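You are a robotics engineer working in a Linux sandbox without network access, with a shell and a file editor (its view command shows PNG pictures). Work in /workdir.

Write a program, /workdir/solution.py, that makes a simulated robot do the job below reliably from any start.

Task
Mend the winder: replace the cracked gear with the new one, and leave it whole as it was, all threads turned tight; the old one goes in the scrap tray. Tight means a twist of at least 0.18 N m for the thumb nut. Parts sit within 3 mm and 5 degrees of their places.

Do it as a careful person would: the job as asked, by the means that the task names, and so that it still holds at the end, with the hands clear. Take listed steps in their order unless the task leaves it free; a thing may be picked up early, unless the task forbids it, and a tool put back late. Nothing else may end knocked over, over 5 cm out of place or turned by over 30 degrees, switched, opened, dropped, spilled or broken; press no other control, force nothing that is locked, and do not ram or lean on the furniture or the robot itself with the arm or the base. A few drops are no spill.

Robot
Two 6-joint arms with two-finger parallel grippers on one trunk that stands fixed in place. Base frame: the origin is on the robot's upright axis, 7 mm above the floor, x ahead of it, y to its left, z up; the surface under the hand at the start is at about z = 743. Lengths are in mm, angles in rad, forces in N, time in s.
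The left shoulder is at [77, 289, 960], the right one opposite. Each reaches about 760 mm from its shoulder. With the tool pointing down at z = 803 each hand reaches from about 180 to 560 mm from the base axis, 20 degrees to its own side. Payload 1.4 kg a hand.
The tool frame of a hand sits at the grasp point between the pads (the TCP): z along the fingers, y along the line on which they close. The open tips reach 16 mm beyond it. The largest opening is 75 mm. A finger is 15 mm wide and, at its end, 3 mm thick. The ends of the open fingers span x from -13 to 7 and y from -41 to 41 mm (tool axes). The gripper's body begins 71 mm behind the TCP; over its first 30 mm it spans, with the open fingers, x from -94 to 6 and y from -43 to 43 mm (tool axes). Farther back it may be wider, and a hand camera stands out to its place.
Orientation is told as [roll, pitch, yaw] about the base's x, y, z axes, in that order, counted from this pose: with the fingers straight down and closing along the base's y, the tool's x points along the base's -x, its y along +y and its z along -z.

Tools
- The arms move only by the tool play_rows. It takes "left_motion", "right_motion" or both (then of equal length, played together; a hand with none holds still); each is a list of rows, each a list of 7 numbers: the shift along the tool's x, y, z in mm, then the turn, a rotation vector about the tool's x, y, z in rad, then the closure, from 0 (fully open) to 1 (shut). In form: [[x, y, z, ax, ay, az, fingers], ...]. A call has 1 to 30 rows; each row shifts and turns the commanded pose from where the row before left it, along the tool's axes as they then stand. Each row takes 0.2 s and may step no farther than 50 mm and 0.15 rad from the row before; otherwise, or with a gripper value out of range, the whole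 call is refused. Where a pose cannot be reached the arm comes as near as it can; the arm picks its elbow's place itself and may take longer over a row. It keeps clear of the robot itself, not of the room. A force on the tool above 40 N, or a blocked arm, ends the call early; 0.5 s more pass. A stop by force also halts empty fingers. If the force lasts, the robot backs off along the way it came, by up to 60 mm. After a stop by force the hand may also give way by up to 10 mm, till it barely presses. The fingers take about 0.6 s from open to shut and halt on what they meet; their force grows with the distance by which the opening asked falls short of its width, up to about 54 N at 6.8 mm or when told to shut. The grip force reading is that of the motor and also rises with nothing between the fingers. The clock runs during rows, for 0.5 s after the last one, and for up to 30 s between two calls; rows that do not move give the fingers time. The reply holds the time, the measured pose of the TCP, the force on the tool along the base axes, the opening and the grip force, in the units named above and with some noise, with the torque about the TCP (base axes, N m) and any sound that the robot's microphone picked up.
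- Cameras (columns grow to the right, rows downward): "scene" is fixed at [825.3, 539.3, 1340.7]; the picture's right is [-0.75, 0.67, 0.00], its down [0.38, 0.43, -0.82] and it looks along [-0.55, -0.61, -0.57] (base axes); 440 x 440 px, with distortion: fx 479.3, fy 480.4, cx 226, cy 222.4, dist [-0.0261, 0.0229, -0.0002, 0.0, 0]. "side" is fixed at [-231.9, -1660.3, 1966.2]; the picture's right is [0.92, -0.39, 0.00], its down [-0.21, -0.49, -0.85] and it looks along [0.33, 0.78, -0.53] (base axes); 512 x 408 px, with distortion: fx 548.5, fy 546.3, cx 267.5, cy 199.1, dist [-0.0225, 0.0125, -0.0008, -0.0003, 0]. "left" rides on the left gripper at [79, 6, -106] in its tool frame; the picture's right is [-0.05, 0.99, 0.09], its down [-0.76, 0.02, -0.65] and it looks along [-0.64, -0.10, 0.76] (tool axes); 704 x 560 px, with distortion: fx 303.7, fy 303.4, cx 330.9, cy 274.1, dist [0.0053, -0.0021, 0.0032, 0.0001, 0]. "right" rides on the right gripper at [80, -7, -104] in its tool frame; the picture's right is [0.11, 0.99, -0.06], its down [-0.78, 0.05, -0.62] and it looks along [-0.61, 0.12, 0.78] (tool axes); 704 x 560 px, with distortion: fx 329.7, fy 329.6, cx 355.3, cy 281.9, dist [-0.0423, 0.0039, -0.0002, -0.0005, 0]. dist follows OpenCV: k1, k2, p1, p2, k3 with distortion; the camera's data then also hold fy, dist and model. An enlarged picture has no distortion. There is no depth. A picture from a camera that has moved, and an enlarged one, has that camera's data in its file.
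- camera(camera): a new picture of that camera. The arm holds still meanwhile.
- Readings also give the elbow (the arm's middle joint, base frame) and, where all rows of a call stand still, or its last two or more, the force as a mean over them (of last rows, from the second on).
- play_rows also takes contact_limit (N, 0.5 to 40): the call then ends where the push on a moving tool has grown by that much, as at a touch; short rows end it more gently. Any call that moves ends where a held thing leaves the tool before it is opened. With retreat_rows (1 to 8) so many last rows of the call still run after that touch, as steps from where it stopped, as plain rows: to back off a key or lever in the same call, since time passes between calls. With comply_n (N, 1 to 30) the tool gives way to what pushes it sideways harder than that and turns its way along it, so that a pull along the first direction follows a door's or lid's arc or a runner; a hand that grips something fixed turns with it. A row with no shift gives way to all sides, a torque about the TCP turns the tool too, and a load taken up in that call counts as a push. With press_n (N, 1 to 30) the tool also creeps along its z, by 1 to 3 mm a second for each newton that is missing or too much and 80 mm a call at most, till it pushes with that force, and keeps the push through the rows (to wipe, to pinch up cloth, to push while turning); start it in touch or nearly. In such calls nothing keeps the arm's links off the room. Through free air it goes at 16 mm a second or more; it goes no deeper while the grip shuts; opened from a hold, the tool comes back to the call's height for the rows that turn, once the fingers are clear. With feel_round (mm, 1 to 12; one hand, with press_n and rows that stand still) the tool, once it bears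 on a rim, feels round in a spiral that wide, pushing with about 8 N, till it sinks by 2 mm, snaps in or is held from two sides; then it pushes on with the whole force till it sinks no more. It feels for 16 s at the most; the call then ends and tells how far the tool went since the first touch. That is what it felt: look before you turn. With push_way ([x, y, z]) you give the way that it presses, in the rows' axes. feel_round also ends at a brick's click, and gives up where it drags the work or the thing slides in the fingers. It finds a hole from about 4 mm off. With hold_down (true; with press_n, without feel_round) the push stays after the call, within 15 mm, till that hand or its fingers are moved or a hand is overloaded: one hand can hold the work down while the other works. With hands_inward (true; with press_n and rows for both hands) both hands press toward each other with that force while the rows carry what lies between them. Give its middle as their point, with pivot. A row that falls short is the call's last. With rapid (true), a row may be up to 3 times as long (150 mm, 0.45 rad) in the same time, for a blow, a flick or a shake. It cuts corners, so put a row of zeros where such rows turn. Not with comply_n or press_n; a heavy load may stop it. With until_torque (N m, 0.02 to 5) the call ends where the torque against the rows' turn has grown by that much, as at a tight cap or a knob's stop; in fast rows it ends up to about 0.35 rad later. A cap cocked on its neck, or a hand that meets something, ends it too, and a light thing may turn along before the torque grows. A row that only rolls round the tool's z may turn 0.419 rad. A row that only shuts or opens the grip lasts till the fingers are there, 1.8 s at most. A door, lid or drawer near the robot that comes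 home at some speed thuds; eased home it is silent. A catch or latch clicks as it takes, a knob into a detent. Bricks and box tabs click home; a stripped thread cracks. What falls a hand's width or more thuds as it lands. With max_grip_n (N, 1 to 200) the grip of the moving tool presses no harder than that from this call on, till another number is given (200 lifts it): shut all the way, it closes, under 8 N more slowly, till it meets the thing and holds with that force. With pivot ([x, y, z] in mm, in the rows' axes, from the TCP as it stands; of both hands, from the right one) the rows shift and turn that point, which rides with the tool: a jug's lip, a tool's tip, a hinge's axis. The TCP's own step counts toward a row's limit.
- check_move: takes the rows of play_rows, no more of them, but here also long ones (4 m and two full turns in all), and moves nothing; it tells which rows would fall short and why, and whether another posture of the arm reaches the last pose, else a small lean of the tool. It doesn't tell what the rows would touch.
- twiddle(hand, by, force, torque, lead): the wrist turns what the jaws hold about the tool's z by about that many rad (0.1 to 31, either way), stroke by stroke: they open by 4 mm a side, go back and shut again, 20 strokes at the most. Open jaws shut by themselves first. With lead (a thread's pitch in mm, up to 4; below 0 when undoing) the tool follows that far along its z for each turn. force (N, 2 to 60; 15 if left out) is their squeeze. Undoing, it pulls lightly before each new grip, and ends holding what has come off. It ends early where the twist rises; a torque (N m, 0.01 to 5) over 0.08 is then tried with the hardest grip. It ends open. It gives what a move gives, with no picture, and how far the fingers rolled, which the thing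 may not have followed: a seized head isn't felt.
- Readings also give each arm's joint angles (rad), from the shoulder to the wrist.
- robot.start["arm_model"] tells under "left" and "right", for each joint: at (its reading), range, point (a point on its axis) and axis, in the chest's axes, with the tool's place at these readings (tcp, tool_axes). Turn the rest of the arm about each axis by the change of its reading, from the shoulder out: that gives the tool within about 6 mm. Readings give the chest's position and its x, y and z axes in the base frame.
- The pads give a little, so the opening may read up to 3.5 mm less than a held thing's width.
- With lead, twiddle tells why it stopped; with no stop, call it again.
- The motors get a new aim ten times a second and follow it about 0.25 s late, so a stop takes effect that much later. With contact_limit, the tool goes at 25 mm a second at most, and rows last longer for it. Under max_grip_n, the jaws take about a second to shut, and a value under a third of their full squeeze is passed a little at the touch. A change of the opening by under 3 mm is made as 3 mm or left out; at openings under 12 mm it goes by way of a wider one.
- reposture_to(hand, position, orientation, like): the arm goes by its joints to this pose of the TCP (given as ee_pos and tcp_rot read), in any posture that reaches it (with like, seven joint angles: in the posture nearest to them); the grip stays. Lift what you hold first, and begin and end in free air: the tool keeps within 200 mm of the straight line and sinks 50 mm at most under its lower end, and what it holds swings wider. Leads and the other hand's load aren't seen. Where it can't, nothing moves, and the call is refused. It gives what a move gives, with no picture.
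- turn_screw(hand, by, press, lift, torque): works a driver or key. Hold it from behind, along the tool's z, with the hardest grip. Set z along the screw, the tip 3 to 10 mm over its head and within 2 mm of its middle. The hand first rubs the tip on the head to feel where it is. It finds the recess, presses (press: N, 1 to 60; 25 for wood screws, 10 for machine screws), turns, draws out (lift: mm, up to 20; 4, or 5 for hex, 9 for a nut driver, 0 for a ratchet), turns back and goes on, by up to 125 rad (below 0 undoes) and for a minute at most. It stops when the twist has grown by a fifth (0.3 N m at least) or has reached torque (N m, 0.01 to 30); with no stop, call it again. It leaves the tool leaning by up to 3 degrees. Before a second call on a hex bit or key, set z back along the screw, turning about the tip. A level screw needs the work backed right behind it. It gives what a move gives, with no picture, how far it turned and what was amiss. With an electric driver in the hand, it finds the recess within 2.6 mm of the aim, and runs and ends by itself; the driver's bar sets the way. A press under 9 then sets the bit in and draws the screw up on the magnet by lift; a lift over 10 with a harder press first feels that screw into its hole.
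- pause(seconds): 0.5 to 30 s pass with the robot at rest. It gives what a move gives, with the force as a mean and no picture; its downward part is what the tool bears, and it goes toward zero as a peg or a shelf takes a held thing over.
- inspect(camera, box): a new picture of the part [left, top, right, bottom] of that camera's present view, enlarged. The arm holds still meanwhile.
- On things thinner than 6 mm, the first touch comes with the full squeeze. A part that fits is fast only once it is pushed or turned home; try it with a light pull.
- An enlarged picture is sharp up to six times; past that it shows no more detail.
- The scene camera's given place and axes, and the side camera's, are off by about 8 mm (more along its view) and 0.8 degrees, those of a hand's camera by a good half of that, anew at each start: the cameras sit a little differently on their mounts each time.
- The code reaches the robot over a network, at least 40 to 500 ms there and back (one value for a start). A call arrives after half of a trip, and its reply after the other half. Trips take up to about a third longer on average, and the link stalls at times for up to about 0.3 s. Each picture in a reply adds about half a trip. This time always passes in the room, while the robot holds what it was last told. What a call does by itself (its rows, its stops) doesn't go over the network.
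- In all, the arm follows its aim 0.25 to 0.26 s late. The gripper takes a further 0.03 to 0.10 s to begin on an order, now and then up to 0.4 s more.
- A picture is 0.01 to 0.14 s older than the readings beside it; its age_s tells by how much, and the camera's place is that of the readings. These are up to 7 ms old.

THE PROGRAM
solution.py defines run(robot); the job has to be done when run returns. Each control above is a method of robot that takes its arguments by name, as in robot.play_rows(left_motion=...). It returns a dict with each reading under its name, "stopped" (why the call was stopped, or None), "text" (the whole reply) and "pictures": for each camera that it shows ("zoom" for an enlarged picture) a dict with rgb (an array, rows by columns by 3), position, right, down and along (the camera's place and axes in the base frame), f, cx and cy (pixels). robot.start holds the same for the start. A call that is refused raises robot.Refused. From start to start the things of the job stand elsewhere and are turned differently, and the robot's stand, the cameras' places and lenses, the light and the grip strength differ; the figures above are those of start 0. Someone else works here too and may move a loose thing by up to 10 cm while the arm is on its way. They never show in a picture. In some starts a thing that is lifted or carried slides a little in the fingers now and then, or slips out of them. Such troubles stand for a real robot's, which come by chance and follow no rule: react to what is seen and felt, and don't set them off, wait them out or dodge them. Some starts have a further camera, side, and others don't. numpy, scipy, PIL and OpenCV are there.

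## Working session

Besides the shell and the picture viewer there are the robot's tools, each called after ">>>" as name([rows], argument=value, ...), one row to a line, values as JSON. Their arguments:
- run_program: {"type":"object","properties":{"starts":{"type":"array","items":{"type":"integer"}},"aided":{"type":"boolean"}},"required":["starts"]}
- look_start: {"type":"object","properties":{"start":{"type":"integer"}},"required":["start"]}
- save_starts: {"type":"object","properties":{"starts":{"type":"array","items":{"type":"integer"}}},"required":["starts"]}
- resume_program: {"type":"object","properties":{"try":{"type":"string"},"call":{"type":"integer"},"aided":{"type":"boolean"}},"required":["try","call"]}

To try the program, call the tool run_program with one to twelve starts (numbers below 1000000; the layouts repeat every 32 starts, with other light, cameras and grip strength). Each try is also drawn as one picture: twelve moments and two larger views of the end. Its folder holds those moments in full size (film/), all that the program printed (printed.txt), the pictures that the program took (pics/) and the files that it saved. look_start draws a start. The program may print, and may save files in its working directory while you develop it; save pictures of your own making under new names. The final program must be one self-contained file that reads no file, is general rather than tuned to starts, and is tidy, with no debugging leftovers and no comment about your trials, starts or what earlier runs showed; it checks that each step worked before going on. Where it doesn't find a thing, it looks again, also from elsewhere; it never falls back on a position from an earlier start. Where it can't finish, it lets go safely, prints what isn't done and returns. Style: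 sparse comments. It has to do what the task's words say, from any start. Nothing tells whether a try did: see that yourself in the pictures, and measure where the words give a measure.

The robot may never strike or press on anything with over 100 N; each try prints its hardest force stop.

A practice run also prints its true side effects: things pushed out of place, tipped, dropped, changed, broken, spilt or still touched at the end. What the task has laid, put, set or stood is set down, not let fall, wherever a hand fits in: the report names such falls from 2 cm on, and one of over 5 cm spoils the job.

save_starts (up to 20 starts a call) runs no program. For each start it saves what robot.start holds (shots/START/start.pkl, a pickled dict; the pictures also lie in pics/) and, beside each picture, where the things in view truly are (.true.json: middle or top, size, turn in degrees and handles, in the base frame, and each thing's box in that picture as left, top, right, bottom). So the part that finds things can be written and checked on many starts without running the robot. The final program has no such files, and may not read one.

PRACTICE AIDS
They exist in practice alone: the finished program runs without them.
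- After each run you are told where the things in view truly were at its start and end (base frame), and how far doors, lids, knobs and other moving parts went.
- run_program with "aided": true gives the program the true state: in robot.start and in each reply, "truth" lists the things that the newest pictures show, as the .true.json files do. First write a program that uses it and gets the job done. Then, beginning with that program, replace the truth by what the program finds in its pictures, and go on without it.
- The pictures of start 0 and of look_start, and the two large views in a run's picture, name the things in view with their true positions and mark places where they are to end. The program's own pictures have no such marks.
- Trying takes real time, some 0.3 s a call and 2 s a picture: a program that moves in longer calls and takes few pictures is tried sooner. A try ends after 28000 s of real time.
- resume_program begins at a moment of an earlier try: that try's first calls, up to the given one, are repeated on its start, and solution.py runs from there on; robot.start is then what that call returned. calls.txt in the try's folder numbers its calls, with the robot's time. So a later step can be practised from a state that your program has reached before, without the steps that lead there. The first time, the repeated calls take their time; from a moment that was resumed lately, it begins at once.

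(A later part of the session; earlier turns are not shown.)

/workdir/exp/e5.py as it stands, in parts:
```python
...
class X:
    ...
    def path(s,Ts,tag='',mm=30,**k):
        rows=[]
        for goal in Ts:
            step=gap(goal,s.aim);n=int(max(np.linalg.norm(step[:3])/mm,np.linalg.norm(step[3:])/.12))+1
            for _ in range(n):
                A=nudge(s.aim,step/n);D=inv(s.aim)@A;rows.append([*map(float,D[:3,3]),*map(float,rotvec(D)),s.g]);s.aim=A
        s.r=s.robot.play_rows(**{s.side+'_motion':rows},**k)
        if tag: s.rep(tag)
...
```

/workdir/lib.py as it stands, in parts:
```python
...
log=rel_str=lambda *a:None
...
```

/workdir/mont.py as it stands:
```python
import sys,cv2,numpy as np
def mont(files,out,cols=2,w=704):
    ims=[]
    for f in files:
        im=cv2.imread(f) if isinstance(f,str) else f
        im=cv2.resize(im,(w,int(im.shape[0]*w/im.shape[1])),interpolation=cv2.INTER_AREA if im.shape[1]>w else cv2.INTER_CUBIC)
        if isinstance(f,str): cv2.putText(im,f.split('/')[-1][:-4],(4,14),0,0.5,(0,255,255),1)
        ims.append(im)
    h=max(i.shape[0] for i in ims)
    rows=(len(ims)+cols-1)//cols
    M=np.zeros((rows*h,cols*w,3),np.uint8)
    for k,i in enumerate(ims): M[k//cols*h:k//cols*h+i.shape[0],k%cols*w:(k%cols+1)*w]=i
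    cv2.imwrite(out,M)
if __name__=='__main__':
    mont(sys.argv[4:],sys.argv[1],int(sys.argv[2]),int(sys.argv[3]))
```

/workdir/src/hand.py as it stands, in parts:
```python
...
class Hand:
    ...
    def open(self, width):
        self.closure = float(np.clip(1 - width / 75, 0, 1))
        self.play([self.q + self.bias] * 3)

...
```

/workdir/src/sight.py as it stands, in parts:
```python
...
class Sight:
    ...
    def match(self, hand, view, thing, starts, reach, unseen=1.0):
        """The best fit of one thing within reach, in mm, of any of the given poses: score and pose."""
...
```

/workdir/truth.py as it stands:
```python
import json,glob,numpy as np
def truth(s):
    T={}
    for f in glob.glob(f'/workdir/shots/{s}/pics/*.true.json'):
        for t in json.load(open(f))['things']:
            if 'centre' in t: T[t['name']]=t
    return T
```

```bash
cd /workdir && cat src/geo.py src/view.py src/shapes.py src/dev.py exp/drop2.py exp/full.py
```

```text
from collections import namedtuple
from contextlib import contextmanager, suppress
from copy import copy
from functools import lru_cache
from itertools import accumulate, chain, islice

import numpy as np
import cv2
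from scipy.linalg import block_diag
from scipy.ndimage import maximum_filter1d
from scipy.spatial.transform import Rotation

DOWN = np.diag([-1.0, 1.0, -1.0])


def rot(v):
    return cv2.Rodrigues(np.asarray(v, float))[0]


def rotvec(R):
    return Rotation.from_matrix(R[:3, :3]).as_rotvec()


def pose(R=None, p=(0, 0, 0)):
    T = np.eye(4)
    if R is not None:
        T[:3, :3] = R
    T[:3, 3] = p
    return T


def at(x=0.0, y=0.0, z=0.0, yaw=0.0):
    return pose(rot([0, 0, yaw]), (x, y, z))


def inv(T):
    return pose(T[:3, :3].T, -T[:3, :3].T @ T[:3, 3])


def apply(T, P):
    return np.asarray(P, float) @ T[:3, :3].T + T[:3, 3]


def yaw_of(T):
    return np.arctan2(T[1, 0] - T[0, 1], T[0, 0] + T[1, 1])


def tilt_of(T):
    return np.arccos(np.clip(T[2, 2], -1, 1))


def wrap(angle, period=2 * np.pi):
    return (angle + period / 2) % period - period / 2


def gap(A, B):
    """Shift and turn, in the outer axes, that take B to A."""
    return np.r_[A[:3, 3] - B[:3, 3], rotvec(A[:3, :3] @ B[:3, :3].T)]


def nudge(T, step, about=None):
    about = T[:3, 3] if about is None else about
    R = rot(step[3:])
    return pose(R, about - R @ about + step[:3]) @ T


def line(A, B, pace, turn=0.05):
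    step = gap(B, A)
    n = int(max(np.linalg.norm(step[:3]) / pace, np.linalg.norm(step[3:]) / turn)) + 1
    return [nudge(A, step * k / n) for k in range(1, n + 1)]


def read_pose(reply, side):
    R = Rotation.from_euler("xyz", reply[side + "_tcp_rot"]).as_matrix() @ DOWN
    return pose(R, reply[side + "_ee_pos"])


def tool(p, yaw=0.0, lean=0.0, roll=0.0):
    """Tool pose at p; a positive lean points the fingers forward, away from the camera's side."""
    return pose(rot([0, 0, yaw]) @ rot([roll, 0, 0]) @ rot([0, -lean, 0]) @ DOWN, p)


class View:
    """One picture, free of distortion. Poses given to it are in the camera's frame."""

    def __init__(self, pic):
        rgb = np.ascontiguousarray(pic["rgb"], dtype=np.uint8)
        self.f, self.c = float(pic["f"]), np.array([pic["cx"], pic["cy"]], float)
        if pic.get("dist") is not None:
            K = np.array([[self.f, 0, self.c[0]], [0, pic["fy"], self.c[1]], [0, 0, 1]])
            plain = K.copy()
            plain[1, 1] = self.f
            maps = cv2.initUndistortRectifyMap(K, np.array(pic["dist"], float), None, plain, rgb.shape[1::-1], cv2.CV_32F)
            rgb = cv2.remap(rgb, *maps, cv2.INTER_LINEAR, borderMode=cv2.BORDER_REPLICATE)
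        self.rgb = rgb
        self.size = np.array(rgb.shape[1::-1])
        self.smooth = cv2.GaussianBlur(rgb.astype(np.float32), (0, 0), 0.9)
        axes = np.array([pic["right"], pic["down"], pic["along"]], float).T
        self.pose = pose(rot(rotvec(axes)), pic["position"])
        self.maps, self.free = {}, np.ones(rgb.shape[:2], np.float32)

    def warmth(self):
        """The same view with wood bright and all that is grey or white dark, whatever the shading."""
        twin, (red, _, blue) = copy(self), np.moveaxis(self.smooth, 2, 0)
        twin.smooth, twin.maps = np.dstack([80 + 300 * (red - blue) / (red + blue + 20)] * 3), {}
        return twin

    def project(self, P):
        return self.f * P[..., :2] / np.maximum(P[..., 2:], 1.0) + self.c

    def colours(self, uv):
        uv = np.asarray(uv, np.float32)
        return cv2.remap(self.smooth, uv[..., 0], uv[..., 1], cv2.INTER_LINEAR, borderMode=cv2.BORDER_REPLICATE)

    def blank(self, items):
        """Leaves what these shapes cover out of all searches."""
        free = np.ones_like(self.free)
        for P in [apply(T, solid.edges[:, 0]) for shape, T in items for solid in shape if len(solid.faces)]:
            if P[:, 2].min() > 10:
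                cv2.fillConvexPoly(free, cv2.convexHull(self.project(P).astype(np.int32)), 0)
        self.maps, self.free = {}, self.free * cv2.erode(free, np.ones((9, 9)))

    def outline(self, shape, T, others=(), count=500, border=3):
        """Points on the visible edges of a shape: place, direction, outward side and contrast's sign."""
        eye = inv(T)[:3, 3]
        drawn = [s for s in shape if s.drawn]
        E = np.concatenate([s.edges for s in drawn])
        facing = np.einsum("ijk,ik->ij", E[:, 2:], eye - E[:, 0]) > 0
        rim = facing[:, 0] != facing[:, 1]
        tone = np.concatenate([np.full(len(s.edges), s.tone) for s in drawn]) * rim
        sharp = np.concatenate([s.sharp for s in drawn])
        ends = apply(T, E[:, :2])
        index = np.flatnonzero((rim | sharp & facing.any(1)) & (ends[..., 2].min(1) > 15))
        if not len(index):
            return np.zeros((0, 12))
        uv = self.project(ends[index])
        length = np.minimum(np.linalg.norm(uv[:, 1] - uv[:, 0], axis=1), 4000)
        total = np.cumsum(length)
        s = np.arange(1.0, total[-1], max(2.0, total[-1] / (12 * count)))
        k = np.searchsorted(total, s)
        part, k = 1 - (total[k] - s) / length[k], index[k]
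        P = E[k, 0] + part[:, None] * (E[k, 1] - E[k, 0])
        rows = np.c_[P, unit(E[k, 1] - E[k, 0]), unit(E[k, 2] + E[k, 3]), tone[k], k, part]
        uv = self.project(apply(T, P))
        rows = rows[np.all((uv > border) & (uv < self.size - 1 - border), 1)]
        rows = rows[np.unique(np.linspace(0, len(rows) - 1, min(len(rows), 2 * count)).astype(int))]
        for solids, S in [*others, (shape, T)]:
            D = inv(S) @ T
            origin, Q = apply(D, eye), apply(D, rows[:, :3])
            seen = np.ones(len(rows), bool)
            for solid in solids:
                seen[seen] = ~solid.hides(origin, Q[seen])
            rows = rows[seen]
        return rows

    def normals(self, rows, T):
        P = apply(T, rows[:, :3])
        uv = self.project(P)
        t = unit(self.project(P + 0.1 * rows[:, 3:6] @ T[:3, :3].T) - uv)
        n = np.c_[-t[:, 1], t[:, 0]]
        out = self.project(P + 0.1 * rows[:, 6:9] @ T[:3, :3].T) - uv
        return uv, n * np.where(np.sum(n * out, 1) < 0, -1, 1)[:, None]

    def crossings(self, uv, n, tone, reach):
        """The strongest picture edges along each normal: offsets in pixels and weights."""
        s = np.arange(-reach - 2, reach + 3)
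        t = np.c_[n[:, 1], -n[:, 0]]
        lines = [self.colours((uv + d * t)[:, None] + s[None, :, None] * n[:, None]) for d in (-2, 0, 2)]
        line = sum(lines) / 3
        slope = (line[:, 2:] - line[:, :-2]) / 2
        g = np.linalg.norm(slope, axis=2)
        askew = np.linalg.norm(lines[2] - lines[0], axis=2)[:, 2:-2] / 4
        a, b, c = g[:, :-2], g[:, 1:-1], g[:, 2:]
        peak = (b >= a) & (b > c) & (b > 1.8 * askew)
        offset = s[2:-2] + 0.5 * (a - c) / np.minimum(a - 2 * b + c, -1e-6) * peak
        faint = 1.5 + 0.02 * line[:, 2:-2].mean(2)
        weight = peak * b ** 2 / (b ** 2 + faint ** 2) * (b > 0.5 * faint)
        weight *= np.where(tone[:, None] * slope[:, 1:-1].sum(2) > 0, 0.2, 1)
        best = np.argsort(-weight, 1)[:, :5]
        return np.take_along_axis(offset, best, 1), np.take_along_axis(weight, best, 1)

    def edge_maps(self, scale):
        """Nearness to picture edges, for twelve directions, at a coarser scale."""
        if scale not in self.maps:
            small = cv2.resize(self.smooth, None, fx=1 / scale, fy=1 / scale, interpolation=cv2.INTER_AREA)
            gx, gy = cv2.Scharr(small, -1, 1, 0) / 32, cv2.Scharr(small, -1, 0, 1) / 32
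            xx, yy, xy = (gx * gx).sum(2), (gy * gy).sum(2), (gx * gy).sum(2)
            angle, g = 0.5 * np.arctan2(2 * xy, xx - yy), np.hypot(xx - yy, 2 * xy)
            strength = g / (g + (2.5 + 0.03 * small.mean(2)) ** 2 + 0.5 * cv2.dilate(g, np.ones((3, 3))))
            strength *= cv2.resize(self.free, g.shape[::-1])
            maps = []
            for k in range(12):
                m = cv2.GaussianBlur(1.5 * strength * np.cos(angle - k * np.pi / 12) ** 12, (0, 0), 0.8)
                maps.append((m - 0.7 * cv2.blur(m, (11, 11))).astype(np.float32))
            self.maps[scale] = np.array(maps)
        return self.maps[scale]

    def slide(self, items, reach, hiders=(), scale=3, count=120):
        """Best match of shapes shifted together by up to reach pixels: its score and the shift in space."""
        found = []
        for shape, T in items:
            rows = self.outline(shape, T, [*hiders, *[o for o in items if o[0] is not shape]], count, -reach // 2)
            found.append(np.column_stack([*self.normals(rows, T), apply(T, rows[:, :3])]))
        found = np.concatenate(found)
        if len(found) < 12:
            return 0.0, np.eye(4)
        maps = self.edge_maps(scale)
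        bins = np.round(np.arctan2(found[:, 3], found[:, 2]) * 12 / np.pi).astype(int) % 12
        r = int(np.ceil(reach / scale))
        votes = np.zeros((2 * r + 1, 2 * r + 1), np.float32)
        for k, (u, v) in zip(bins, np.round((found[:, :2] + 0.5) / scale - 0.5).astype(int) - r):
            patch = maps[k, max(v, 0):max(v + 2 * r + 1, 0), max(u, 0):max(u + 2 * r + 1, 0)]
            votes[max(-v, 0):, max(-u, 0):][:patch.shape[0], :patch.shape[1]] += patch
        votes *= 1 - 0.15 * np.add.outer(*[np.linspace(-1, 1, 2 * r + 1) ** 2] * 2)
        v, u = np.unravel_index(votes.argmax(), votes.shape)
        a = found[:, 4:].mean(0)
        b = np.r_[(self.project(a) + scale * np.array([u - r, v - r]) - self.c) / self.f, 1]
        return float(votes.max() / (len(found) + 20)), pose(p=b * a[2] - a)


class Guess:
    """A shape's pose in the camera's frame, to be refined. Slack is its spread about the prior."""

    def __init__(self, shape, T, slack, prior=None, about=(0, 0, 0)):
        self.shape, self.pose, self.slack = shape, T, np.array(slack, float)
        self.prior = T if prior is None else prior
        self.about = pose(p=about)
        self.score, self.count, self.sides = 0.0, 0, np.zeros((2, 8))

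    def rate(self, hits, uv, normal):
        outward = normal * np.sign(np.sum(normal * (uv - uv.mean(0)), 1, keepdims=True))
        facing = np.maximum(outward @ circle(1, n=8).T, 0) ** 2
        self.score, self.sides = float(hits.mean()), np.array([hits @ facing, facing.sum(0)])

    def weakest(self, unseen):
        """The score of the side that fits worst; a side out of sight counts as given."""
        return float(np.min((self.sides[0] + 3 * unseen * self.score) / (self.sides[1] + 3)))

    def offset(self):
        return gap(self.pose @ self.about, self.prior @ self.about)


def refine(view, guesses, axes, hiders=(), sway=(1e-5,) * 6, pivot=np.zeros(3), reaches=(12, 6, 3), count=200):
    """Fits the guesses to the picture's edges. Slacks count along the given axes; sway is the slack of
    them all together, about the pivot. Returns how they moved together, and how surely."""
    n = 6 * len(guesses)
    turn = np.kron(np.eye(2), axes)
    stiff = block_diag(*[turn @ np.diag(1 / np.square(s)) @ turn.T for s in [*[g.slack for g in guesses], sway]])
    scene = np.eye(4)
    for reach in reaches:
        found = []
        for i, g in enumerate(guesses):
            rows = view.outline(g.shape, g.pose, [*hiders, *[(o.shape, o.pose) for o in guesses if o is not g]], count)
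            g.score, g.count, g.sides = 0.0, len(rows), np.zeros((2, 8))
            if len(rows) > 3:
                uv, normal = view.normals(rows, g.pose)
                found.append((i, g, rows, uv, normal, *view.crossings(uv, normal, rows[:, 9], reach)))
        for width in np.geomspace(reach / 2, reach / 4, 5):
            H = stiff.copy()
            b = -stiff @ np.concatenate([g.offset() for g in guesses] + [gap(scene @ pose(p=pivot), pose(p=pivot))])
            for i, g, rows, uv, normal, offset, weight in found:
                Q = apply(g.pose, rows[:, :3])
                r = offset - np.sum((view.project(Q) - uv) * normal, 1)[:, None]
                w = weight ** 2 * np.exp(-0.5 * (r / width) ** 2)
                w /= (w.sum(1, keepdims=True) + 0.2) * (3 * width) ** 2
                d = view.f / Q[:, 2:] * np.c_[normal, -np.sum(normal * Q[:, :2], 1) / Q[:, 2]]
                J = np.c_[d, np.cross(Q - (g.pose @ g.about)[:3, 3], d), d, np.cross(Q - pivot, d)]
                k = np.r_[6 * i:6 * i + 6, n:n + 6]
                H[np.ix_(k, k)] += J.T @ (J * w.sum(1)[:, None])
                b[k] += J.T @ (w * r).sum(1)
                g.rate((weight * np.exp(-0.5 * (r / 1.3) ** 2)).max(1), uv, normal)
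            step = np.linalg.solve(H, b)
            shift = nudge(np.eye(4), step[n:], pivot)
            scene = shift @ scene
            for g, own in zip(guesses, step[:n].reshape(-1, 6)):
                g.pose, g.prior = shift @ nudge(g.pose, own, (g.pose @ g.about)[:3, 3]), shift @ g.prior
    return scene, np.sqrt(np.diag(turn.T @ np.linalg.inv(H)[n:, n:] @ turn))


WHEEL_X, GEAR_X, STUD_X, PIN_X = -27.0, 55.0, -102.0, 104.0
TRAY_FLOOR = 4.0
SMALL_FLANK = [(17.2, 2.6), (21.0, 2.0), (23.7, 0.8)]


def drive_hub():
    return [lathe((10.5, 10), (10.5, 21.8)), Solid((square(6.9), 21.8), (square(6.9), 31.7), (square(5.95), 33)),
            lathe((4.25, 33))]


def base_shape():
    plate = Solid((rounded(120, 68, 15.5), 3), (rounded(120, 68, 15.5), 16), (rounded(118, 66, 13.5), 18))
    pillars = [lathe((8.5, 18), (8.5, 33), x=x) for x in (STUD_X, PIN_X)]
    washers = [lathe((8, 18), (8, 20), x=GEAR_X)]
    axles = [lathe((3.9, 20), (3.9, 50.5), (2.9, 52), x=x) for x in (WHEEL_X, GEAR_X)]
    pin = lathe((4.6, 33), (4.6, 41.5), (3.3, 44.6), x=PIN_X)
    stud = lathe((3.95, 33), (3.95, 47.5), (2.8, 49.7), x=STUD_X)
    guide = [lathe((1.4, 18), (1.4, 78), x=106, y=54), lathe((7, 78), (7, 91), x=106, y=54, drawn=False)]
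    return [plate, *pillars, *washers, *axles, pin, stud, *guide]


def wheel_shape():
    return [prism(toothed(40, [(56.3, 2.65), (60.0, 2.08), (62.8, 0.9)]), 0, 10), *drive_hub()]


def gear_shape():
    return [prism(toothed(14, SMALL_FLANK, 0.5), 0, 10), *drive_hub()]


def bridge_shape():
    holes = [lathe((r, 8), x=x) for x, r in ((WHEEL_X, 11.2), (GEAR_X, 11.2), (STUD_X, 4.6), (PIN_X, 5.3))]
    return [prism(rect(-116, 116, -19, 19), 0, 8), *holes, Solid((rect(-110, 110, 0, 0.1), 4), drawn=False)]


def cone_shape():
    return [lathe((28.1, 0), (28.1, 4)), lathe((22, 4), (17.6, 84), (16.1, 87.2)), Solid((rect(-16, 16, -0.8, 0.8), 87.4))]


def crank_shape():
    return [lathe((15, 0), (15, 12), (14, 13), tone=-1), prism(rect(-7, 7, -41.7, 29), 3.5, 11.7, tone=-1),
            lathe((12, 4), (12, 17), (9, 20), y=29, tone=-1), Solid((square(7.35), 13)),
            lathe((6, 12), (8, 19.7), (8, 36), (5.5, 40), y=-34)]


def nut_shape():
    return [lathe((9, 0), (9, 8.5), tone=-1), lathe((14, 8.5), (14, 18.5), (13.2, 20), tone=-1, creased=False),
            lathe((13.2, 20)), lathe((4.35, 20))]


def tray_shape():
    rim = prism(rounded(64.5, 49.5, 10), 27, 27.2, tone=-1, creased=False)
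    rim.faces = rim.faces[:0]
    walls = [rect(-63, -61, -44, 44), rect(61, 63, -44, 44), rect(-59, 59, -48, -46), rect(-59, 59, 46, 48)]
    return [rim, prism(rounded(62, 47, 9), 0, TRAY_FLOOR - 1, drawn=False), *[prism(w, 0, 26, drawn=False) for w in walls]]


def finger_shape(opening):
    levels = [(-61, -89, 3.7, 29.3), (-36, -55, 2.2, 17.7), (-11.6, -30.8, 0.75, 7.8), (16, -7.2, 0.1, 2.95)]
    fingers = [Solid(*[(rect(back, 5.1, *sorted(s * (opening / 2 + np.array([inner, outer])))), z)
                       for z, back, inner, outer in levels], tone=-1, creased=False) for s in (1, -1)]
    return [*fingers, prism(rect(-120, 8, -90, 90), -100, -54, drawn=False)]


def leaflet_shape():
    card = Solid((rect(-210, 210, 0, 0.1), 0), (rect(-210, 210, 135, 135.1), 265), tone=1)
    card.faces = card.faces[:0]
    return [card, *[prism(rect(-215, 215, y - 6, 193), 0, 1.95 * y, drawn=False) for y in range(3, 136, 6)]]


def winder_sketch():
    return [prism(rounded(120, 68, 15.5, 3), 3, 17), lathe((60, 29), (60, 30), x=WHEEL_X),
            prism(rect(-116, 116, -19, 19), 33, 41), lathe((22, 46), (17.5, 128), x=GEAR_X),
            lathe((13.2, 46), (13.2, 61), x=STUD_X)]


import pickle, time, os
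np.set_printoptions(precision=2, suppress=True, linewidth=200)
DEG = np.array([1, 1, 1, 57.3, 57.3, 57.3])
LOG = open('log.txt', 'w')
ST = dict(call=0, truth={}, t0=time.time())
def log(*a): print(' '.join(' '.join(map(str, (f"[{ST['call']}]", *a))).split()).replace('[ ', '['), file=LOG, flush=True)
def d6(D): return np.r_[D[:3, 3], np.degrees(rotvec(D))]
NAMES = {'winder': 'wool winder base', 'bridge': 'gear bridge', 'cone': 'winding cone'}
class Spy:
    def __init__(s, r):
        s.r = r; s.start = r.start; s.Refused = r.Refused; s.note(r.start)
    def note(s, rep):
        for t in rep.get('truth') or []:
            if 'centre' in t: ST['truth'][t['name']] = dict(t, call=ST['call'])
    def __getattr__(s, name):
        def f(**k):
            ST['call'] += 1
            rep = getattr(s.r, name)(**k); s.note(rep); ST['t'] = rep.get('t', ST.get('t'))
            for p in (rep.get('pictures') or {}).values(): ST['pic'] = p
            extra = [l for l in rep['text'].split('\n') if l and not l.startswith(('t:', 'left_', 'right_', 'chest', 'left joints allow', 'right joints allow'))]
            if any('left the tool' in l for l in extra): log('SLIP', ST['t'])
            if extra and name not in ('inspect', 'camera'): log('   TEXT', name, extra)
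            return rep
        return f
def true_pose(name):
    t = ST['truth'][NAMES.get(name, name)]
    return at(*t['centre'][:2], t['foot_top_z'][0], np.radians(t['yaw']))
def rel_str(job, thing, old=False):
    P = inv(job.base.pose) @ thing.pose
    s = f"{P[:3, 3].round(1)} y{np.degrees(yaw_of(P)):.1f} t{np.degrees(tilt_of(P)):.1f}"
    t = ST['truth'].get(NAMES.get(thing.name, thing.name))
    if t and (old or t['call'] == ST['call']) and 'wool winder base' in ST['truth']:
        Q = inv(true_pose('winder')) @ true_pose(thing.name) @ at(y=-97 * (thing.name == 'leaflet')) if thing is not job.base else true_pose('winder')
        s += f" TRUE {Q[:3, 3].round().astype(int)} y{np.degrees(yaw_of(Q)):.0f} t{t['tilt']}"
    return s
def pstr(T): return f"{T[:3, 3].round(1)} yaw {np.degrees(yaw_of(T)):.1f} tilt {np.degrees(tilt_of(T)):.1f}"
def snap(job, hand, tag=''):
    with open('snaps.pkl', 'ab') as f:
        pickle.dump(dict(call=ST['call'], tag=tag, side=hand.side, camera=hand.camera, mount=hand.mount, width=float(hand.reading('width')),
                         q=hand.q, errors=hand.errors, cov=hand.cov, held=hand.held and hand.held.name, grip=hand.grip,
                         poses={t.name: t.pose for t in job.known()}, seated=[t.name for t in job.known() if t.seated],
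                         flags={t.name: (t.lost, t.askew, t.fallen) for t in job.things}, truth={k: v for k, v in ST['truth'].items()}), f)
def wrap_method(cls, name, after):
    old = getattr(cls, name)
    def f(self, *a, **k):
        r = old(self, *a, **k); after(self, r, *a, **k); return r
    setattr(cls, name, f)
def _look(self, r, hand, thing, *a, **k):
    snap(self, hand, thing.name)
    log('LOOK', hand.side, thing.name, r, ST.pop('w', ''), ST.pop('m', ''), rel_str(self, thing))
wrap_method(Sight, 'look', _look)
def _mw(self, r, hand, view, point, doubt):
    c = hand.camera
    ST['w'] = f"W {r[0]:.2f} {(gap(c @ inv(r[1]) @ inv(c) @ pose(p=point), pose(p=point)) * DEG).round(1)}"
wrap_method(Sight, 'match_winder', _mw)
def _m(self, r, hand, view, thing, starts, *a, **k): ST['m'] = f"M {r[0]:.2f} {(gap(r[1], starts[0]) * DEG).round(1)}"
wrap_method(Sight, 'match', _m)
def _r(self, r, hand, thing, place): snap(self, hand, 'rec ' + thing.name); log('REC', thing.name, r, apply(inv(self.base.pose), place).round(), ST.pop('m', '')[:6], round(time.time() - ST['t0']))
wrap_method(Search, 'recognise', _r)
def checkpoint(job, tag):
    st = dict(call=ST['call'], truth=ST['truth'], extra={k: v for k, v in job.__dict__.items() if isinstance(v, (np.ndarray, float, int))},
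              hands=[{k: (v.name if k == 'held' and v else v) for k, v in h.__dict__.items() if k not in ('robot', 'reply', 'chain', 'lens')} for h in job.hands],
              chains=[h.chain.__dict__ for h in job.hands], lens=[dict(f=h.lens.f, cx=h.lens.c[0], cy=h.lens.c[1], right=[1, 0, 0], down=[0, 1, 0], along=[0, 0, 1], position=[0, 0, 0]) for h in job.hands],
              things={t.name: (t.pose, t.seated, t.lost, t.askew, t.fallen) for t in job.things})
    pickle.dump(st, open(f"ck_{ST['call']}.pkl", 'wb')); log('CHECKPOINT', tag, round(time.time() - ST['t0']), ST.get('t'))
def resume(robot):
    import base64, zlib
    st = pickle.loads(zlib.decompress(base64.b64decode(STATE))); ST['call'], ST['truth'] = st['call'], st['truth']
    def init(self, robot, side):
        i = side == 'right'; self.__dict__.update(st['hands'][i]); self.robot, self.reply = robot, robot.start
        self.chain = Chain.__new__(Chain); self.chain.__dict__.update(st['chains'][i]); self.lens = View(dict(st['lens'][i], rgb=np.zeros((560, 704, 3))))
    Hand.__init__ = init
    job = Job(Spy(robot)); job.__dict__.update(st['extra'])
    rep = job.robot.pause(seconds=0.5)
    for t in job.things:
        t.pose, t.seated, t.lost, t.askew, t.fallen = (*st['things'][t.name], False, False)[:5]
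        for h in job.hands:
            h.reply = rep
            if h.held == t.name: h.held = t
    return job
import traceback
# takes the winder apart, then drops parts again and again and gets them back
def run(robot):
    job = resume(robot) if 'STATE' in globals() else Job(Spy(robot))
    try:
        for k, (name, *step) in enumerate(job.steps()[:4]):
            job.persist(*step); job.done = k + 1; checkpoint(job, name)
        rng = np.random.default_rng(int(abs(job.base.pose[:3, 3]).sum() * 100))
        for k in range(3):
            for step in (job.take_off, job.refit):
                ST['drop'] = rng.uniform(30, 170); log('CYCLE', k, step.__name__)
                job.persist(step, job.bridge); checkpoint(job, f'cycle {k} {step.__name__}')
        log('ALL DONE')
    except Exception: log('FAILED', traceback.format_exc()[-500:])
_follow = Hand.follow
def follow(self, poses, *a, **k):
    if self.held and self.held.name == 'bridge' and 'drop' in ST:
        d = np.cumsum(np.linalg.norm(np.diff([T[:3, 3] for T in [self.pose, *poses]], axis=0), axis=1))
        if d[-1] > ST['drop']:
            n = int(np.searchsorted(d, ST.pop('drop'))) + 1
            _follow(self, poses[:n], *a, **k); log('DEV DROP', self.held.name)
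            self.open(self.reading('width') + 8); self.play([self.q + self.bias] * 4); self.shut(40); poses = poses[n - 1:]
        else: ST['drop'] -= d[-1]
    return _follow(self, poses, *a, **k)
Hand.follow = follow
import traceback
def run(robot):
    job = resume(robot) if 'STATE' in globals() else Job(Spy(robot))
    try:
        for k, (name, *step) in enumerate(job.steps()):
            if k < getattr(job, 'done', 0): continue
            job.persist(*step); job.done = k + 1; checkpoint(job, name)
        log('ALL DONE')
    except Exception: log('FAILED', traceback.format_exc()[-500:])
```

```bash
cd /workdir && cat /tmp/t7.py; cat lib.py; cat sum.sh; cat sub.py; for s in 128 129 130 131 132 134 136 137 140 141 143; do echo == $s; grep -E "DEV DROP|recognise|MISHAP|FAILED|ALL DONE|REC " runs/027_start$s/log.txt | cut -c1-150 | head -14; done | head -150
```

```text
from lib import *
ims=[]
for st,c in ((128,212),(128,273),(128,384),(132,292),(134,236),(143,263),(131,257),(129,251)):
    d=rundir(27,st);B=bench(st%32)
    s=[s for s in snaps(d) if s['call']>=c][0];h=restore(B,s);v=View(loadpic(d,c));t=B.bridge
    im=draw(v,[(t.shape,inv(h.camera)@t.pose)],B.hiders(h,t),k=2,count=400);cv2.putText(im,f'{st}:{c}',(10,50),0,2,(0,255,255),3);ims.append(im)
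mont(ims,'/tmp/m.png',4,480)
import pickle,glob,time,sys,os
for _f in ['geo','kin','mesh','view','shapes','hand','things','sight','plan','search','job']:
    if os.path.exists(f'/workdir/src/{_f}.py'): exec(compile(open(f'/workdir/src/{_f}.py').read(),f'/workdir/src/{_f}.py','exec'))
from mont import mont
log=rel_str=lambda *a:None
DEG=np.array([1,1,1,57.3,57.3,57.3])
from truth import truth
np.set_printoptions(precision=2, suppress=True, linewidth=200)
def wframe(T):
    b=T['wool winder base']; return at(*b['centre'][:2],b['foot_top_z'][0],np.radians(b['yaw']))
def draw(v,items,others=(),k=1,count=1000):
    im=cv2.resize(v.rgb[...,::-1],None,fx=k,fy=k,interpolation=cv2.INTER_CUBIC).copy()
    cols=[(0,255,0),(255,255,0),(255,0,255),(0,255,255),(255,128,0),(0,128,255)]
    for i,(sh,T) in enumerate(items):
        rows=v.outline(sh,T,[*others,*[o for j,o in enumerate(items) if j!=i]],count)
        for u in (v.project(apply(T,rows[:,:3]))+0.5)*k-0.5:
            cv2.circle(im,(int(round(u[0])),int(round(u[1]))),0 if k<2 else 1,cols[i%6],-1)
    return im
def d6(D): return np.r_[D[:3,3],np.degrees(rotvec(D))]
import json
from PIL import Image
def rundir(n,st=None):
    return sorted(glob.glob(f'/workdir/runs/{int(n):03d}_*' if st is None else f'/workdir/runs/{int(n):03d}_start{st}'))[0]
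def snaps(d):
    out=[]
    with open(d+'/snaps.pkl','rb') as f:
        while True:
            try: out.append(pickle.load(f))
            except EOFError: return out
def loadpic(d,call):
    C=[int(l.split()[0]) for l in open(d+'/calls.txt') if l.split()[-1] in('inspect','camera')]
    F=sorted([f for f in glob.glob(d+'/pics/*.png') if not os.path.basename(f).startswith('000')],key=lambda f:int(os.path.basename(f).split('_')[0]))
    f=F[C.index(call)-len(C)];p=json.load(open(f[:-3]+'json'));p['rgb']=np.array(Image.open(f).convert('RGB'));return p
class _R: pass
def bench(st=0,cls=None):
    r=_R();r.start=pickle.load(open(f'/workdir/shots/{st}/start.pkl','rb'));return (cls or Job)(r)
def restore(B,s):
    h=B.hands[s['side']=='right']
    for o in B.hands: o.held=None
    h.mount,h.q,h.errors,h.cov,h.grip=s['mount'],s['q'],s['errors'].copy(),s['cov'].copy(),s['grip'];h.reply={h.side+'_width':s['width']}
    for t in B.things:
        t.pose=s['poses'].get(t.name);t.seated=t.name in s['seated']
        t.lost,t.askew,t.fallen=s.get('flags',{}).get(t.name,(False,)*3)
        if t.name==s['held']: h.held=t
    return h
def overlay(d,s,B,k=1):
    v=View(loadpic(d,s['call']));eye=inv(s['camera'])
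    items=[(t.shape,eye@s['poses'][t.name]) for t in B.things if t.name in s['poses'] and any(x.drawn for x in t.shape)]+[(finger_shape(s['width']),inv(s['mount']))]
    im=draw(v,items,k=k,count=250);cv2.putText(im,f"{s['call']} {s['tag']}",(5,20),0,.7,(0,255,255),2);return im
def from_ck(n,st,last=True):
    "bench restored from a run's last checkpoint and last snaps"
    d=rundir(n,st);B=bench(st%32);f=max(glob.glob(d+'/ck_*.pkl'),key=lambda f:int(f.split('_')[-1][:-4]));c=pickle.load(open(f,'rb'))
    B.__dict__.update(c['extra'])
    for h,x,ch in zip(B.hands,c['hands'],c['chains']): h.__dict__.update(x);h.held=None;h.chain.__dict__.update(ch)
    for s in snaps(d):
        if last is True or s['call']<=last: restore(B,s)
    return B
#!/bin/bash
# sum.sh run : one short report per start
for d in /workdir/runs/$(printf %03d $1)_*; do echo "== $(basename $d): $(grep CHECKPOINT $d/log.txt | tail -1 | cut -c1-80)"; grep -E "MISHAP|ALL DONE|upright" $d/log.txt | cut -c1-120 | head -${2:-8}; grep FAILED $d/log.txt | tail -c 130; done
def sub(f,a,b):
    f='/workdir/'+f;s=open(f).read();assert s.count(a)==1,(f,a,s.count(a));open(f,'w').write(s.replace(a,b))
def between(f,a,z,b):
    "replace from a up to (not including) z; z=None: to the end"
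    f='/workdir/'+f;s=open(f).read();assert s.count(a)==1,(f,a,s.count(a));i=s.index(a);j=len(s) if z is None else s.index(z,i+len(a));open(f,'w').write(s[:i]+b+s[j:])
== 128
[23] recognise scrap tray 0.88 False [-269.5 86.8 0.4] y170.4 t0.6 TRUE [-270 90 0] y-10 t0
[23] REC scrap tray True [-198. 45. -0.] M 0.88 47
[24] REC new gear False [-132. -1. 0.] M 0.07 49
[26] REC new gear False [-239. 320. -0.] M 0.12 54
[37] recognise new gear 0.61 False [221.9 40.6 0.8] y74.8 t0.2 TRUE [222 39 0] y-29 t0
[38] REC new gear True [224. 48. -0.] M 0.61 79
[50] MISHAP the cone slipped from the fingers
[55] REC cone False [286. -11. 10.] M 0.27 134
[58] recognise cone 0.67 False [234.7 8. 5.4] y155.6 t12.9 TRUE [238 -4 -3] y-24 t13
[58] REC cone True [274. 45. 0.] M 0.67 141
[203] DEV DROP bridge
[206] MISHAP the bridge slipped from the fingers
[212] recognise bridge 0.62 False [-125.1 28.3 19.5] y27.8 t9.0 TRUE [-124 26 0] y28 t14
[212] REC bridge True [-113. 32. 10.] M 0.11 750
== 129
[24] recognise scrap tray 0.87 False [-339.7 -18. -1.7] y-169.0 t0.4 TRUE [-339 -20 0] y11 t0
[24] REC scrap tray True [-292. 4. 0.] M 0.87 46
[26] REC new gear False [-110. -84. 0.] M 0.03 51
[27] REC new gear False [-169. -95. 0.] M 0.03 52
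[29] REC new gear False [-240. -120. 0.] M 0.03 57
[30] REC new gear False [-313. -149. 0.] M 0.03 58
[32] REC new gear False [-338. 93. 0.] M 0.03 62
[43] recognise new gear 0.58 False [165. 35.2 0.7] y61.3 t0.2 TRUE [165 36 0] y-16 t0
[44] REC new gear True [166. 42. 0.] M 0.58 89
[199] DEV DROP bridge
[202] MISHAP the bridge slipped from the fingers
[208] recognise bridge 0.74 False [-86.4 -87.9 -1.9] y0.3 t0.7 TRUE [-87 -88 0] y0 t0
[209] REC bridge True [-60. -0. 10.] 740
[218] MISHAP the crank isn't where it was
== 130
[23] recognise scrap tray 0.85 False [-278.6 68.2 0.5] y174.0 t0.3 TRUE [-278 69 0] y-6 t0
[23] REC scrap tray True [-198. 30. -0.] M 0.85 48
[24] REC new gear False [-131. -7. 0.] M 0.06 49
[26] REC new gear False [226. 20. -0.] M 0.11 54
[28] REC new gear False [-263. 305. 0.] M 0.16 59
[39] recognise new gear 0.57 False [210.4 23. 0.1] y87.6 t0.3 TRUE [211 23 0] y10 t0
[40] REC new gear True [164. 19. 0.] M 0.57 86
[197] DEV DROP bridge
[200] MISHAP the bridge slipped from the fingers
[205] recognise bridge 0.7 False [24.3 33. 28.5] y-0.7 t1.3 TRUE [25 34 28] y-1 t2
[205] REC bridge True [23. 5. 10.] M 0.37 733
[247] DEV DROP bridge
[250] MISHAP the bridge slipped from the fingers
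[256] recognise bridge 0.78 False [294.8 -8. -1.1] y-134.4 t0.8 TRUE [296 -9 0] y-134 t0
== 131
[23] recognise scrap tray 0.87 False [-262.1 69.6 1.2] y-161.0 t0.1 TRUE [-262 70 0] y19 t0
[23] REC scrap tray True [-183. 47. -0.] M 0.87 50
[25] REC new gear False [-132. 7. 0.] M 0.07 55
[27] REC new gear False [276. 13. 0.] M 0.00 59
[29] REC new gear False [326. 33. -0.] M 0.00 63
[31] REC new gear False [-303. 213. 0.] M 0.07 69
[33] REC new gear False [-235. 322. 0.] M 0.14 73
[44] recognise new gear 0.55 False [265.3 23. 1.1] y81.0 t0.3 TRUE [265 23 0] y-22 t0
[45] REC new gear True [268. 27. -0.] M 0.55 102
[220] DEV DROP bridge
[223] MISHAP the bridge slipped from the fingers
[227] REC bridge False [35. -2. 10.] M 0.31 822
[230] recognise bridge 0.35 False [-9.2 62. 51.8] y-8.3 t127.5 TRUE [116 -557 -750] y-79 t0
[230] REC bridge False [0. 0. 0.] M 0.04 857
== 132
[23] REC scrap tray False [-17. 123. 0.] M 0.03 58
[27] recognise scrap tray 0.86 False [-226.7 44.3 -0.8] y-175.4 t0.4 TRUE [-227 43 0] y4 t0
[27] REC scrap tray True [-168. 41. 0.] M 0.86 68
[28] REC new gear False [-167. -60. -0.] M 0.05 71
[30] REC new gear False [185. -104. 0.] M 0.03 77
[32] REC new gear False [-199. 145. 0.] M 0.07 83
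[34] REC new gear False [-235. -87. 0.] M 0.04 88
[36] REC new gear False [-186. 215. 0.] M 0.09 94
[46] REC new gear False [-7. -80. 0.] M 0.06 119
[48] REC new gear False [114. 125. 0.] M 0.12 124
[49] REC new gear False [192. 124. -0.] M 0.03 125
[51] recognise new gear 0.57 False [287.9 49.6 0.9] y50.4 t0.4 TRUE [294 47 0] y-1 t0
[52] REC new gear True [302. 55. 0.] M 0.57 130
[232] DEV DROP bridge
== 134
[22] REC scrap tray False [-146. 49. 0.] M 0.08 49
[24] recognise scrap tray 0.86 False [-219.4 19.6 0.2] y-172.3 t0.4 TRUE [-219 18 0] y8 t0
[24] REC scrap tray True [-187. -13. 0.] M 0.86 52
[27] REC new gear False [-96. 79. -0.] M 0.06 60
[28] REC new gear False [-128. -8. -0.] M 0.09 62
[29] REC new gear False [-198. 96. -0.] M 0.08 63
[32] REC new gear False [-289. -13. 0.] M 0.08 70
[33] REC new gear False [-273. 76. 0.] M 0.05 72
[45] recognise new gear 0.61 False [208.8 -26.3 2.4] y58.1 t0.3 TRUE [210 -26 0] y7 t0
[46] REC new gear True [215. -24. 0.] M 0.61 104
[225] DEV DROP bridge
[228] MISHAP the bridge slipped from the fingers
[236] recognise bridge 0.57 False [-76.6 -25.6 33.6] y179.1 t20.5 TRUE [-23 -28 29] y-1 t20
[236] REC bridge True [-22. -20. 10.] M 0.27 841
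== 136
[23] recognise scrap tray 0.87 False [-274. 6.9 1.9] y-147.6 t0.4 TRUE [-275 6 0] y33 t0
[23] REC scrap tray True [-213. 8. 0.] M 0.87 49
[24] REC new gear False [-131. -10. -0.] M 0.07 50
[26] REC new gear False [278. 40. -0.] M 0.19 55
[28] REC new gear False [-254. 232. -0.] M 0.17 61
[30] REC new gear False [323. 58. -0.] M 0.10 67
[32] REC new gear False [-358. 108. 0.] M 0.06 75
[43] recognise new gear 0.59 False [267.8 34.7 0.8] y107.1 t0.3 TRUE [268 36 0] y30 t0
[44] REC new gear True [268. 39. 0.] M 0.59 100
[207] DEV DROP bridge
[210] MISHAP the bridge slipped from the fingers
[218] recognise bridge 0.79 False [42.2 35.9 27.6] y-2.5 t12.4 TRUE [42 35 15] y-3 t13
[218] REC bridge True [41. 35. 10.] M 0.24 752
[218] FAILED ckpoint(job, f'cycle {k} {step.__name__}') ~~~~~~~~~~~^^^^^^^^^^^^^^^^^^ File "solution.py", line 1857, in persist return step(*things) F
== 137
[23] recognise scrap tray 0.85 False [-227. 36.1 2.1] y-168.2 t0.3 TRUE [-227 36 0] y12 t0
[23] REC scrap tray True [-178. 40. -0.] M 0.85 46
[24] REC new gear False [-130. -9. -0.] M 0.05 48
[28] recognise new gear 0.57 False [259.7 61.9 8.6] y93.3 t0.8 TRUE [255 52 0] y42 t0
[29] REC new gear True [265. 57. 0.] M 0.57 56
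[210] DEV DROP bridge
[213] MISHAP the bridge slipped from the fingers
[219] recognise bridge 0.74 False [93.9 38.2 15.5] y-25.1 t6.3 TRUE [93 37 18] y-25 t180
[219] REC bridge True [98. 43. 10.] M 0.44 756
[258] DEV DROP bridge
[261] MISHAP the bridge slipped from the fingers
[267] recognise bridge 0.71 False [305.7 52.1 -3.6] y-96.1 t3.9 TRUE [307 53 0] y-96 t180
[267] REC bridge True [308. 52. 10.] M 0.00 864
[342] DEV DROP bridge
== 140
[24] recognise scrap tray 0.88 False [-214.5 52.2 -0.6] y-175.4 t0.3 TRUE [-214 51 0] y5 t0
[24] REC scrap tray True [-140. 57. -0.] M 0.88 51
[25] REC new gear False [-163. -45. 0.] M 0.04 52
[26] REC new gear False [-198. -60. 0.] M 0.04 53
[27] REC new gear False [-219. 136. -0.] M 0.06 55
[28] REC new gear False [-249. -32. 0.] M 0.08 56
[29] REC new gear False [-261. 141. -0.] M 0.10 57
[41] recognise new gear 0.57 False [251.1 103.8 2. ] y60.9 t0.4 TRUE [251 104 0] y10 t0
[42] REC new gear True [261. 97. 0.] M 0.57 86
[195] MISHAP the cone isn't where it was
[202] recognise cone 0.66 False [207.4 -38. -0.4] y-172.1 t0.4 TRUE [207 -36 0] y8 t0
[202] REC cone True [195. -3. -0.] M 0.66 711
[222] DEV DROP bridge
[225] MISHAP the bridge slipped from the fingers
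== 141
[24] recognise scrap tray 0.85 False [-252.3 -34.3 0.1] y-175.8 t0.5 TRUE [-252 -36 0] y5 t0
[24] REC scrap tray True [-188. -16. 0.] M 0.85 54
[26] REC new gear False [-22. -90. -0.] M 0.02 60
[27] REC new gear False [-109. -113. -0.] M 0.03 62
[29] REC new gear False [-175. -137. -0.] M 0.04 67
[30] REC new gear False [-244. 64. -0.] M 0.02 69
[31] REC new gear False [-249. -171. -0.] M 0.02 71
[44] recognise new gear 0.63 False [220.3 62.1 0.3] y89.0 t0.3 TRUE [222 62 0] y12 t0
[45] REC new gear True [228. 51. -0.] M 0.63 103
[234] FAILED Traceback (most recent call last): File "solution.py", line 1980, in run job.persist(*step); job.done = k + 1; checkpoint(job, name) ~~~~
== 143
[22] REC scrap tray False [-132. 2. -0.] M 0.04 46
[25] recognise scrap tray 0.83 False [-302.2 149.5 0.2] y-177.8 t0.3 TRUE [-300 149 0] y2 t0
[25] REC scrap tray True [-278. 155. 0.] M 0.83 53
```

```bash
cd /workdir && cat > /tmp/t8.py <<'E'
from lib import *
import re
def cases():
    for d in sorted(glob.glob('/workdir/runs/02[4-9]_*')+glob.glob('/workdir/runs/03*')):
        if not os.path.exists(d+'/log.txt'): continue
        for l in open(d+'/log.txt'):
            m=re.match(r'\[(\d+)\] recognise bridge ([\d.]+)',l)
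            if m: yield d,int(m[1]),l.strip()
if __name__=='__main__':
    for d,c,l in cases(): print(os.path.basename(d),l[:130])
E
./py /tmp/t8.py | head -70
```

```text
024_start65 [319] recognise bridge 0.7 False [284.9 71.7 0.3] y13.3 t0.6 TRUE [283 73 0] y14 t0
026_start106 [230] recognise bridge 0.85 False [239.8 -5.1 -1.4] y-140.4 t2.1 TRUE [239 -5 0] y-140 t0
026_start108 [310] recognise bridge 0.49 False [469.5 69.8 3.4] y-105.5 t0.7 TRUE [470 73 0] y75 t0
027_start128 [212] recognise bridge 0.62 False [-125.1 28.3 19.5] y27.8 t9.0 TRUE [-124 26 0] y28 t14
027_start128 [273] recognise bridge 0.55 False [-193.8 11.6 12. ] y13.4 t14.3 TRUE [-194 7 0] y13 t7
027_start128 [337] recognise bridge 0.68 False [-19.8 32.6 29.7] y4.4 t3.1 TRUE [-20 33 27] y5 t4
027_start128 [384] recognise bridge 0.6 False [-263.4 0.3 -0.6] y-1.4 t12.5 TRUE [-264 -4 0] y0 t0
027_start128 [444] recognise bridge 0.75 False [-119.6 33.8 27.9] y2.6 t0.2 TRUE [-119 33 28] y3 t1
027_start128 [492] recognise bridge 0.57 False [-269.2 -8.6 -0.4] y-3.0 t10.7 TRUE [-269 -13 0] y-2 t0
027_start129 [208] recognise bridge 0.74 False [-86.4 -87.9 -1.9] y0.3 t0.7 TRUE [-87 -88 0] y0 t0
027_start129 [251] recognise bridge 0.87 False [-97.6 -80.7 8.1] y-0.7 t32.7 TRUE [-97 -84 0] y-1 t29
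027_start130 [205] recognise bridge 0.7 False [24.3 33. 28.5] y-0.7 t1.3 TRUE [25 34 28] y-1 t2
027_start130 [256] recognise bridge 0.78 False [294.8 -8. -1.1] y-134.4 t0.8 TRUE [296 -9 0] y-134 t0
027_start130 [316] recognise bridge 0.77 False [25.3 31.3 28.5] y-0.1 t0.8 TRUE [25 32 29] y0 t2
027_start130 [367] recognise bridge 0.81 False [244.8 6.2 -1.8] y-115.1 t2.5 TRUE [245 6 0] y-115 t0
027_start130 [440] recognise bridge 0.77 False [77.3 43.2 16.4] y-24.0 t0.9 TRUE [78 43 18] y-24 t0
027_start130 [489] recognise bridge 0.82 False [248.8 1.7 -1.4] y-119.6 t2.0 TRUE [249 2 0] y-119 t0
027_start131 [230] recognise bridge 0.35 False [-9.2 62. 51.8] y-8.3 t127.5 TRUE [116 -557 -750] y-79 t0
027_start131 [233] recognise bridge 0.09 False [193.3 40.2 61. ] y-13.1 t99.4 TRUE [116 -557 -750] y-79 t0
027_start131 [236] recognise bridge 0.05 True [-101.8 20. -1.1] y88.2 t4.6 TRUE [116 -557 -750] y-79 t0
027_start131 [243] recognise bridge 0.28 False [4.1 52.7 63.2] y-5.5 t53.2 TRUE [116 -557 -750] y-79 t0
027_start131 [246] recognise bridge 0.38 False [-11.3 56. 65.4] y163.3 t104.4 TRUE [116 -557 -750] y-79 t0
027_start131 [250] recognise bridge 0.06 True [-101.4 -7.4 12.8] y-95.5 t163.8 TRUE [116 -557 -750] y-79 t0
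027_start131 [257] recognise bridge 0.51 True [43.7 -51.7 1.4] y-179.4 t16.7 TRUE [116 -557 -750] y-79 t0
027_start132 [241] recognise bridge 0.78 False [76.2 -37.8 21.2] y-3.0 t6.7 TRUE [73 -40 11] y-3 t7
027_start132 [292] recognise bridge 0.6 False [259. -85. 0.9] y-1.4 t9.6 TRUE [260 -88 0] y0 t0
027_start132 [324] recognise bridge 0.77 False [256.3 -72.7 3.3] y-2.8 t0.7 TRUE [260 -73 0] y-3 t0
027_start132 [385] recognise bridge 0.83 False [120.1 -26.3 18. ] y12.5 t8.0 TRUE [124 -25 0] y13 t8
027_start132 [471] recognise bridge 0.82 False [137.9 -32.2 16. ] y3.4 t7.0 TRUE [143 -33 0] y3 t7
027_start132 [552] recognise bridge 0.82 False [91.3 -45.4 19.4] y3.0 t6.0 TRUE [88 -47 9] y3 t174
027_start132 [607] recognise bridge 0.81 False [196.9 -36.9 11.3] y-0.2 t4.8 TRUE [196 -37 0] y0 t175
027_start134 [236] recognise bridge 0.57 False [-76.6 -25.6 33.6] y179.1 t20.5 TRUE [-23 -28 29] y-1 t20
027_start136 [218] recognise bridge 0.79 False [42.2 35.9 27.6] y-2.5 t12.4 TRUE [42 35 15] y-3 t13
027_start137 [219] recognise bridge 0.74 False [93.9 38.2 15.5] y-25.1 t6.3 TRUE [93 37 18] y-25 t180
027_start137 [267] recognise bridge 0.71 False [305.7 52.1 -3.6] y-96.1 t3.9 TRUE [307 53 0] y-96 t180
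027_start137 [351] recognise bridge 0.77 False [31.6 41.2 26.9] y-6.3 t12.7 TRUE [32 41 16] y-7 t166
027_start140 [231] recognise bridge 0.78 False [63.5 44.4 22.5] y-16.6 t7.6 TRUE [64 44 14] y-17 t8
027_start140 [290] recognise bridge 0.79 False [380.2 -59.4 1. ] y-1.6 t1.2 TRUE [377 -56 0] y-1 t0
027_start140 [353] recognise bridge 0.83 False [95.8 34.5 19.1] y-16.1 t6.2 TRUE [96 35 8] y-16 t174
027_start140 [408] recognise bridge 0.77 False [394.1 23.8 -1.1] y45.8 t1.2 TRUE [390 25 0] y46 t180
027_start140 [478] recognise bridge 0.86 False [0.4 -0.9 31.6] y-0.4 t0.2 TRUE [-1 1 33] y0 t180
027_start140 [540] recognise bridge 0.8 False [293.8 55.5 1. ] y7.2 t1.0 TRUE [292 56 0] y7 t0
027_start143 [214] recognise bridge 0.82 False [-50.2 33.2 28.2] y0.4 t2.1 TRUE [-49 32 26] y0 t2
027_start143 [263] recognise bridge 0.58 False [-199.1 39. -3. ] y-149.7 t1.1 TRUE [-153 65 0] y31 t0
```

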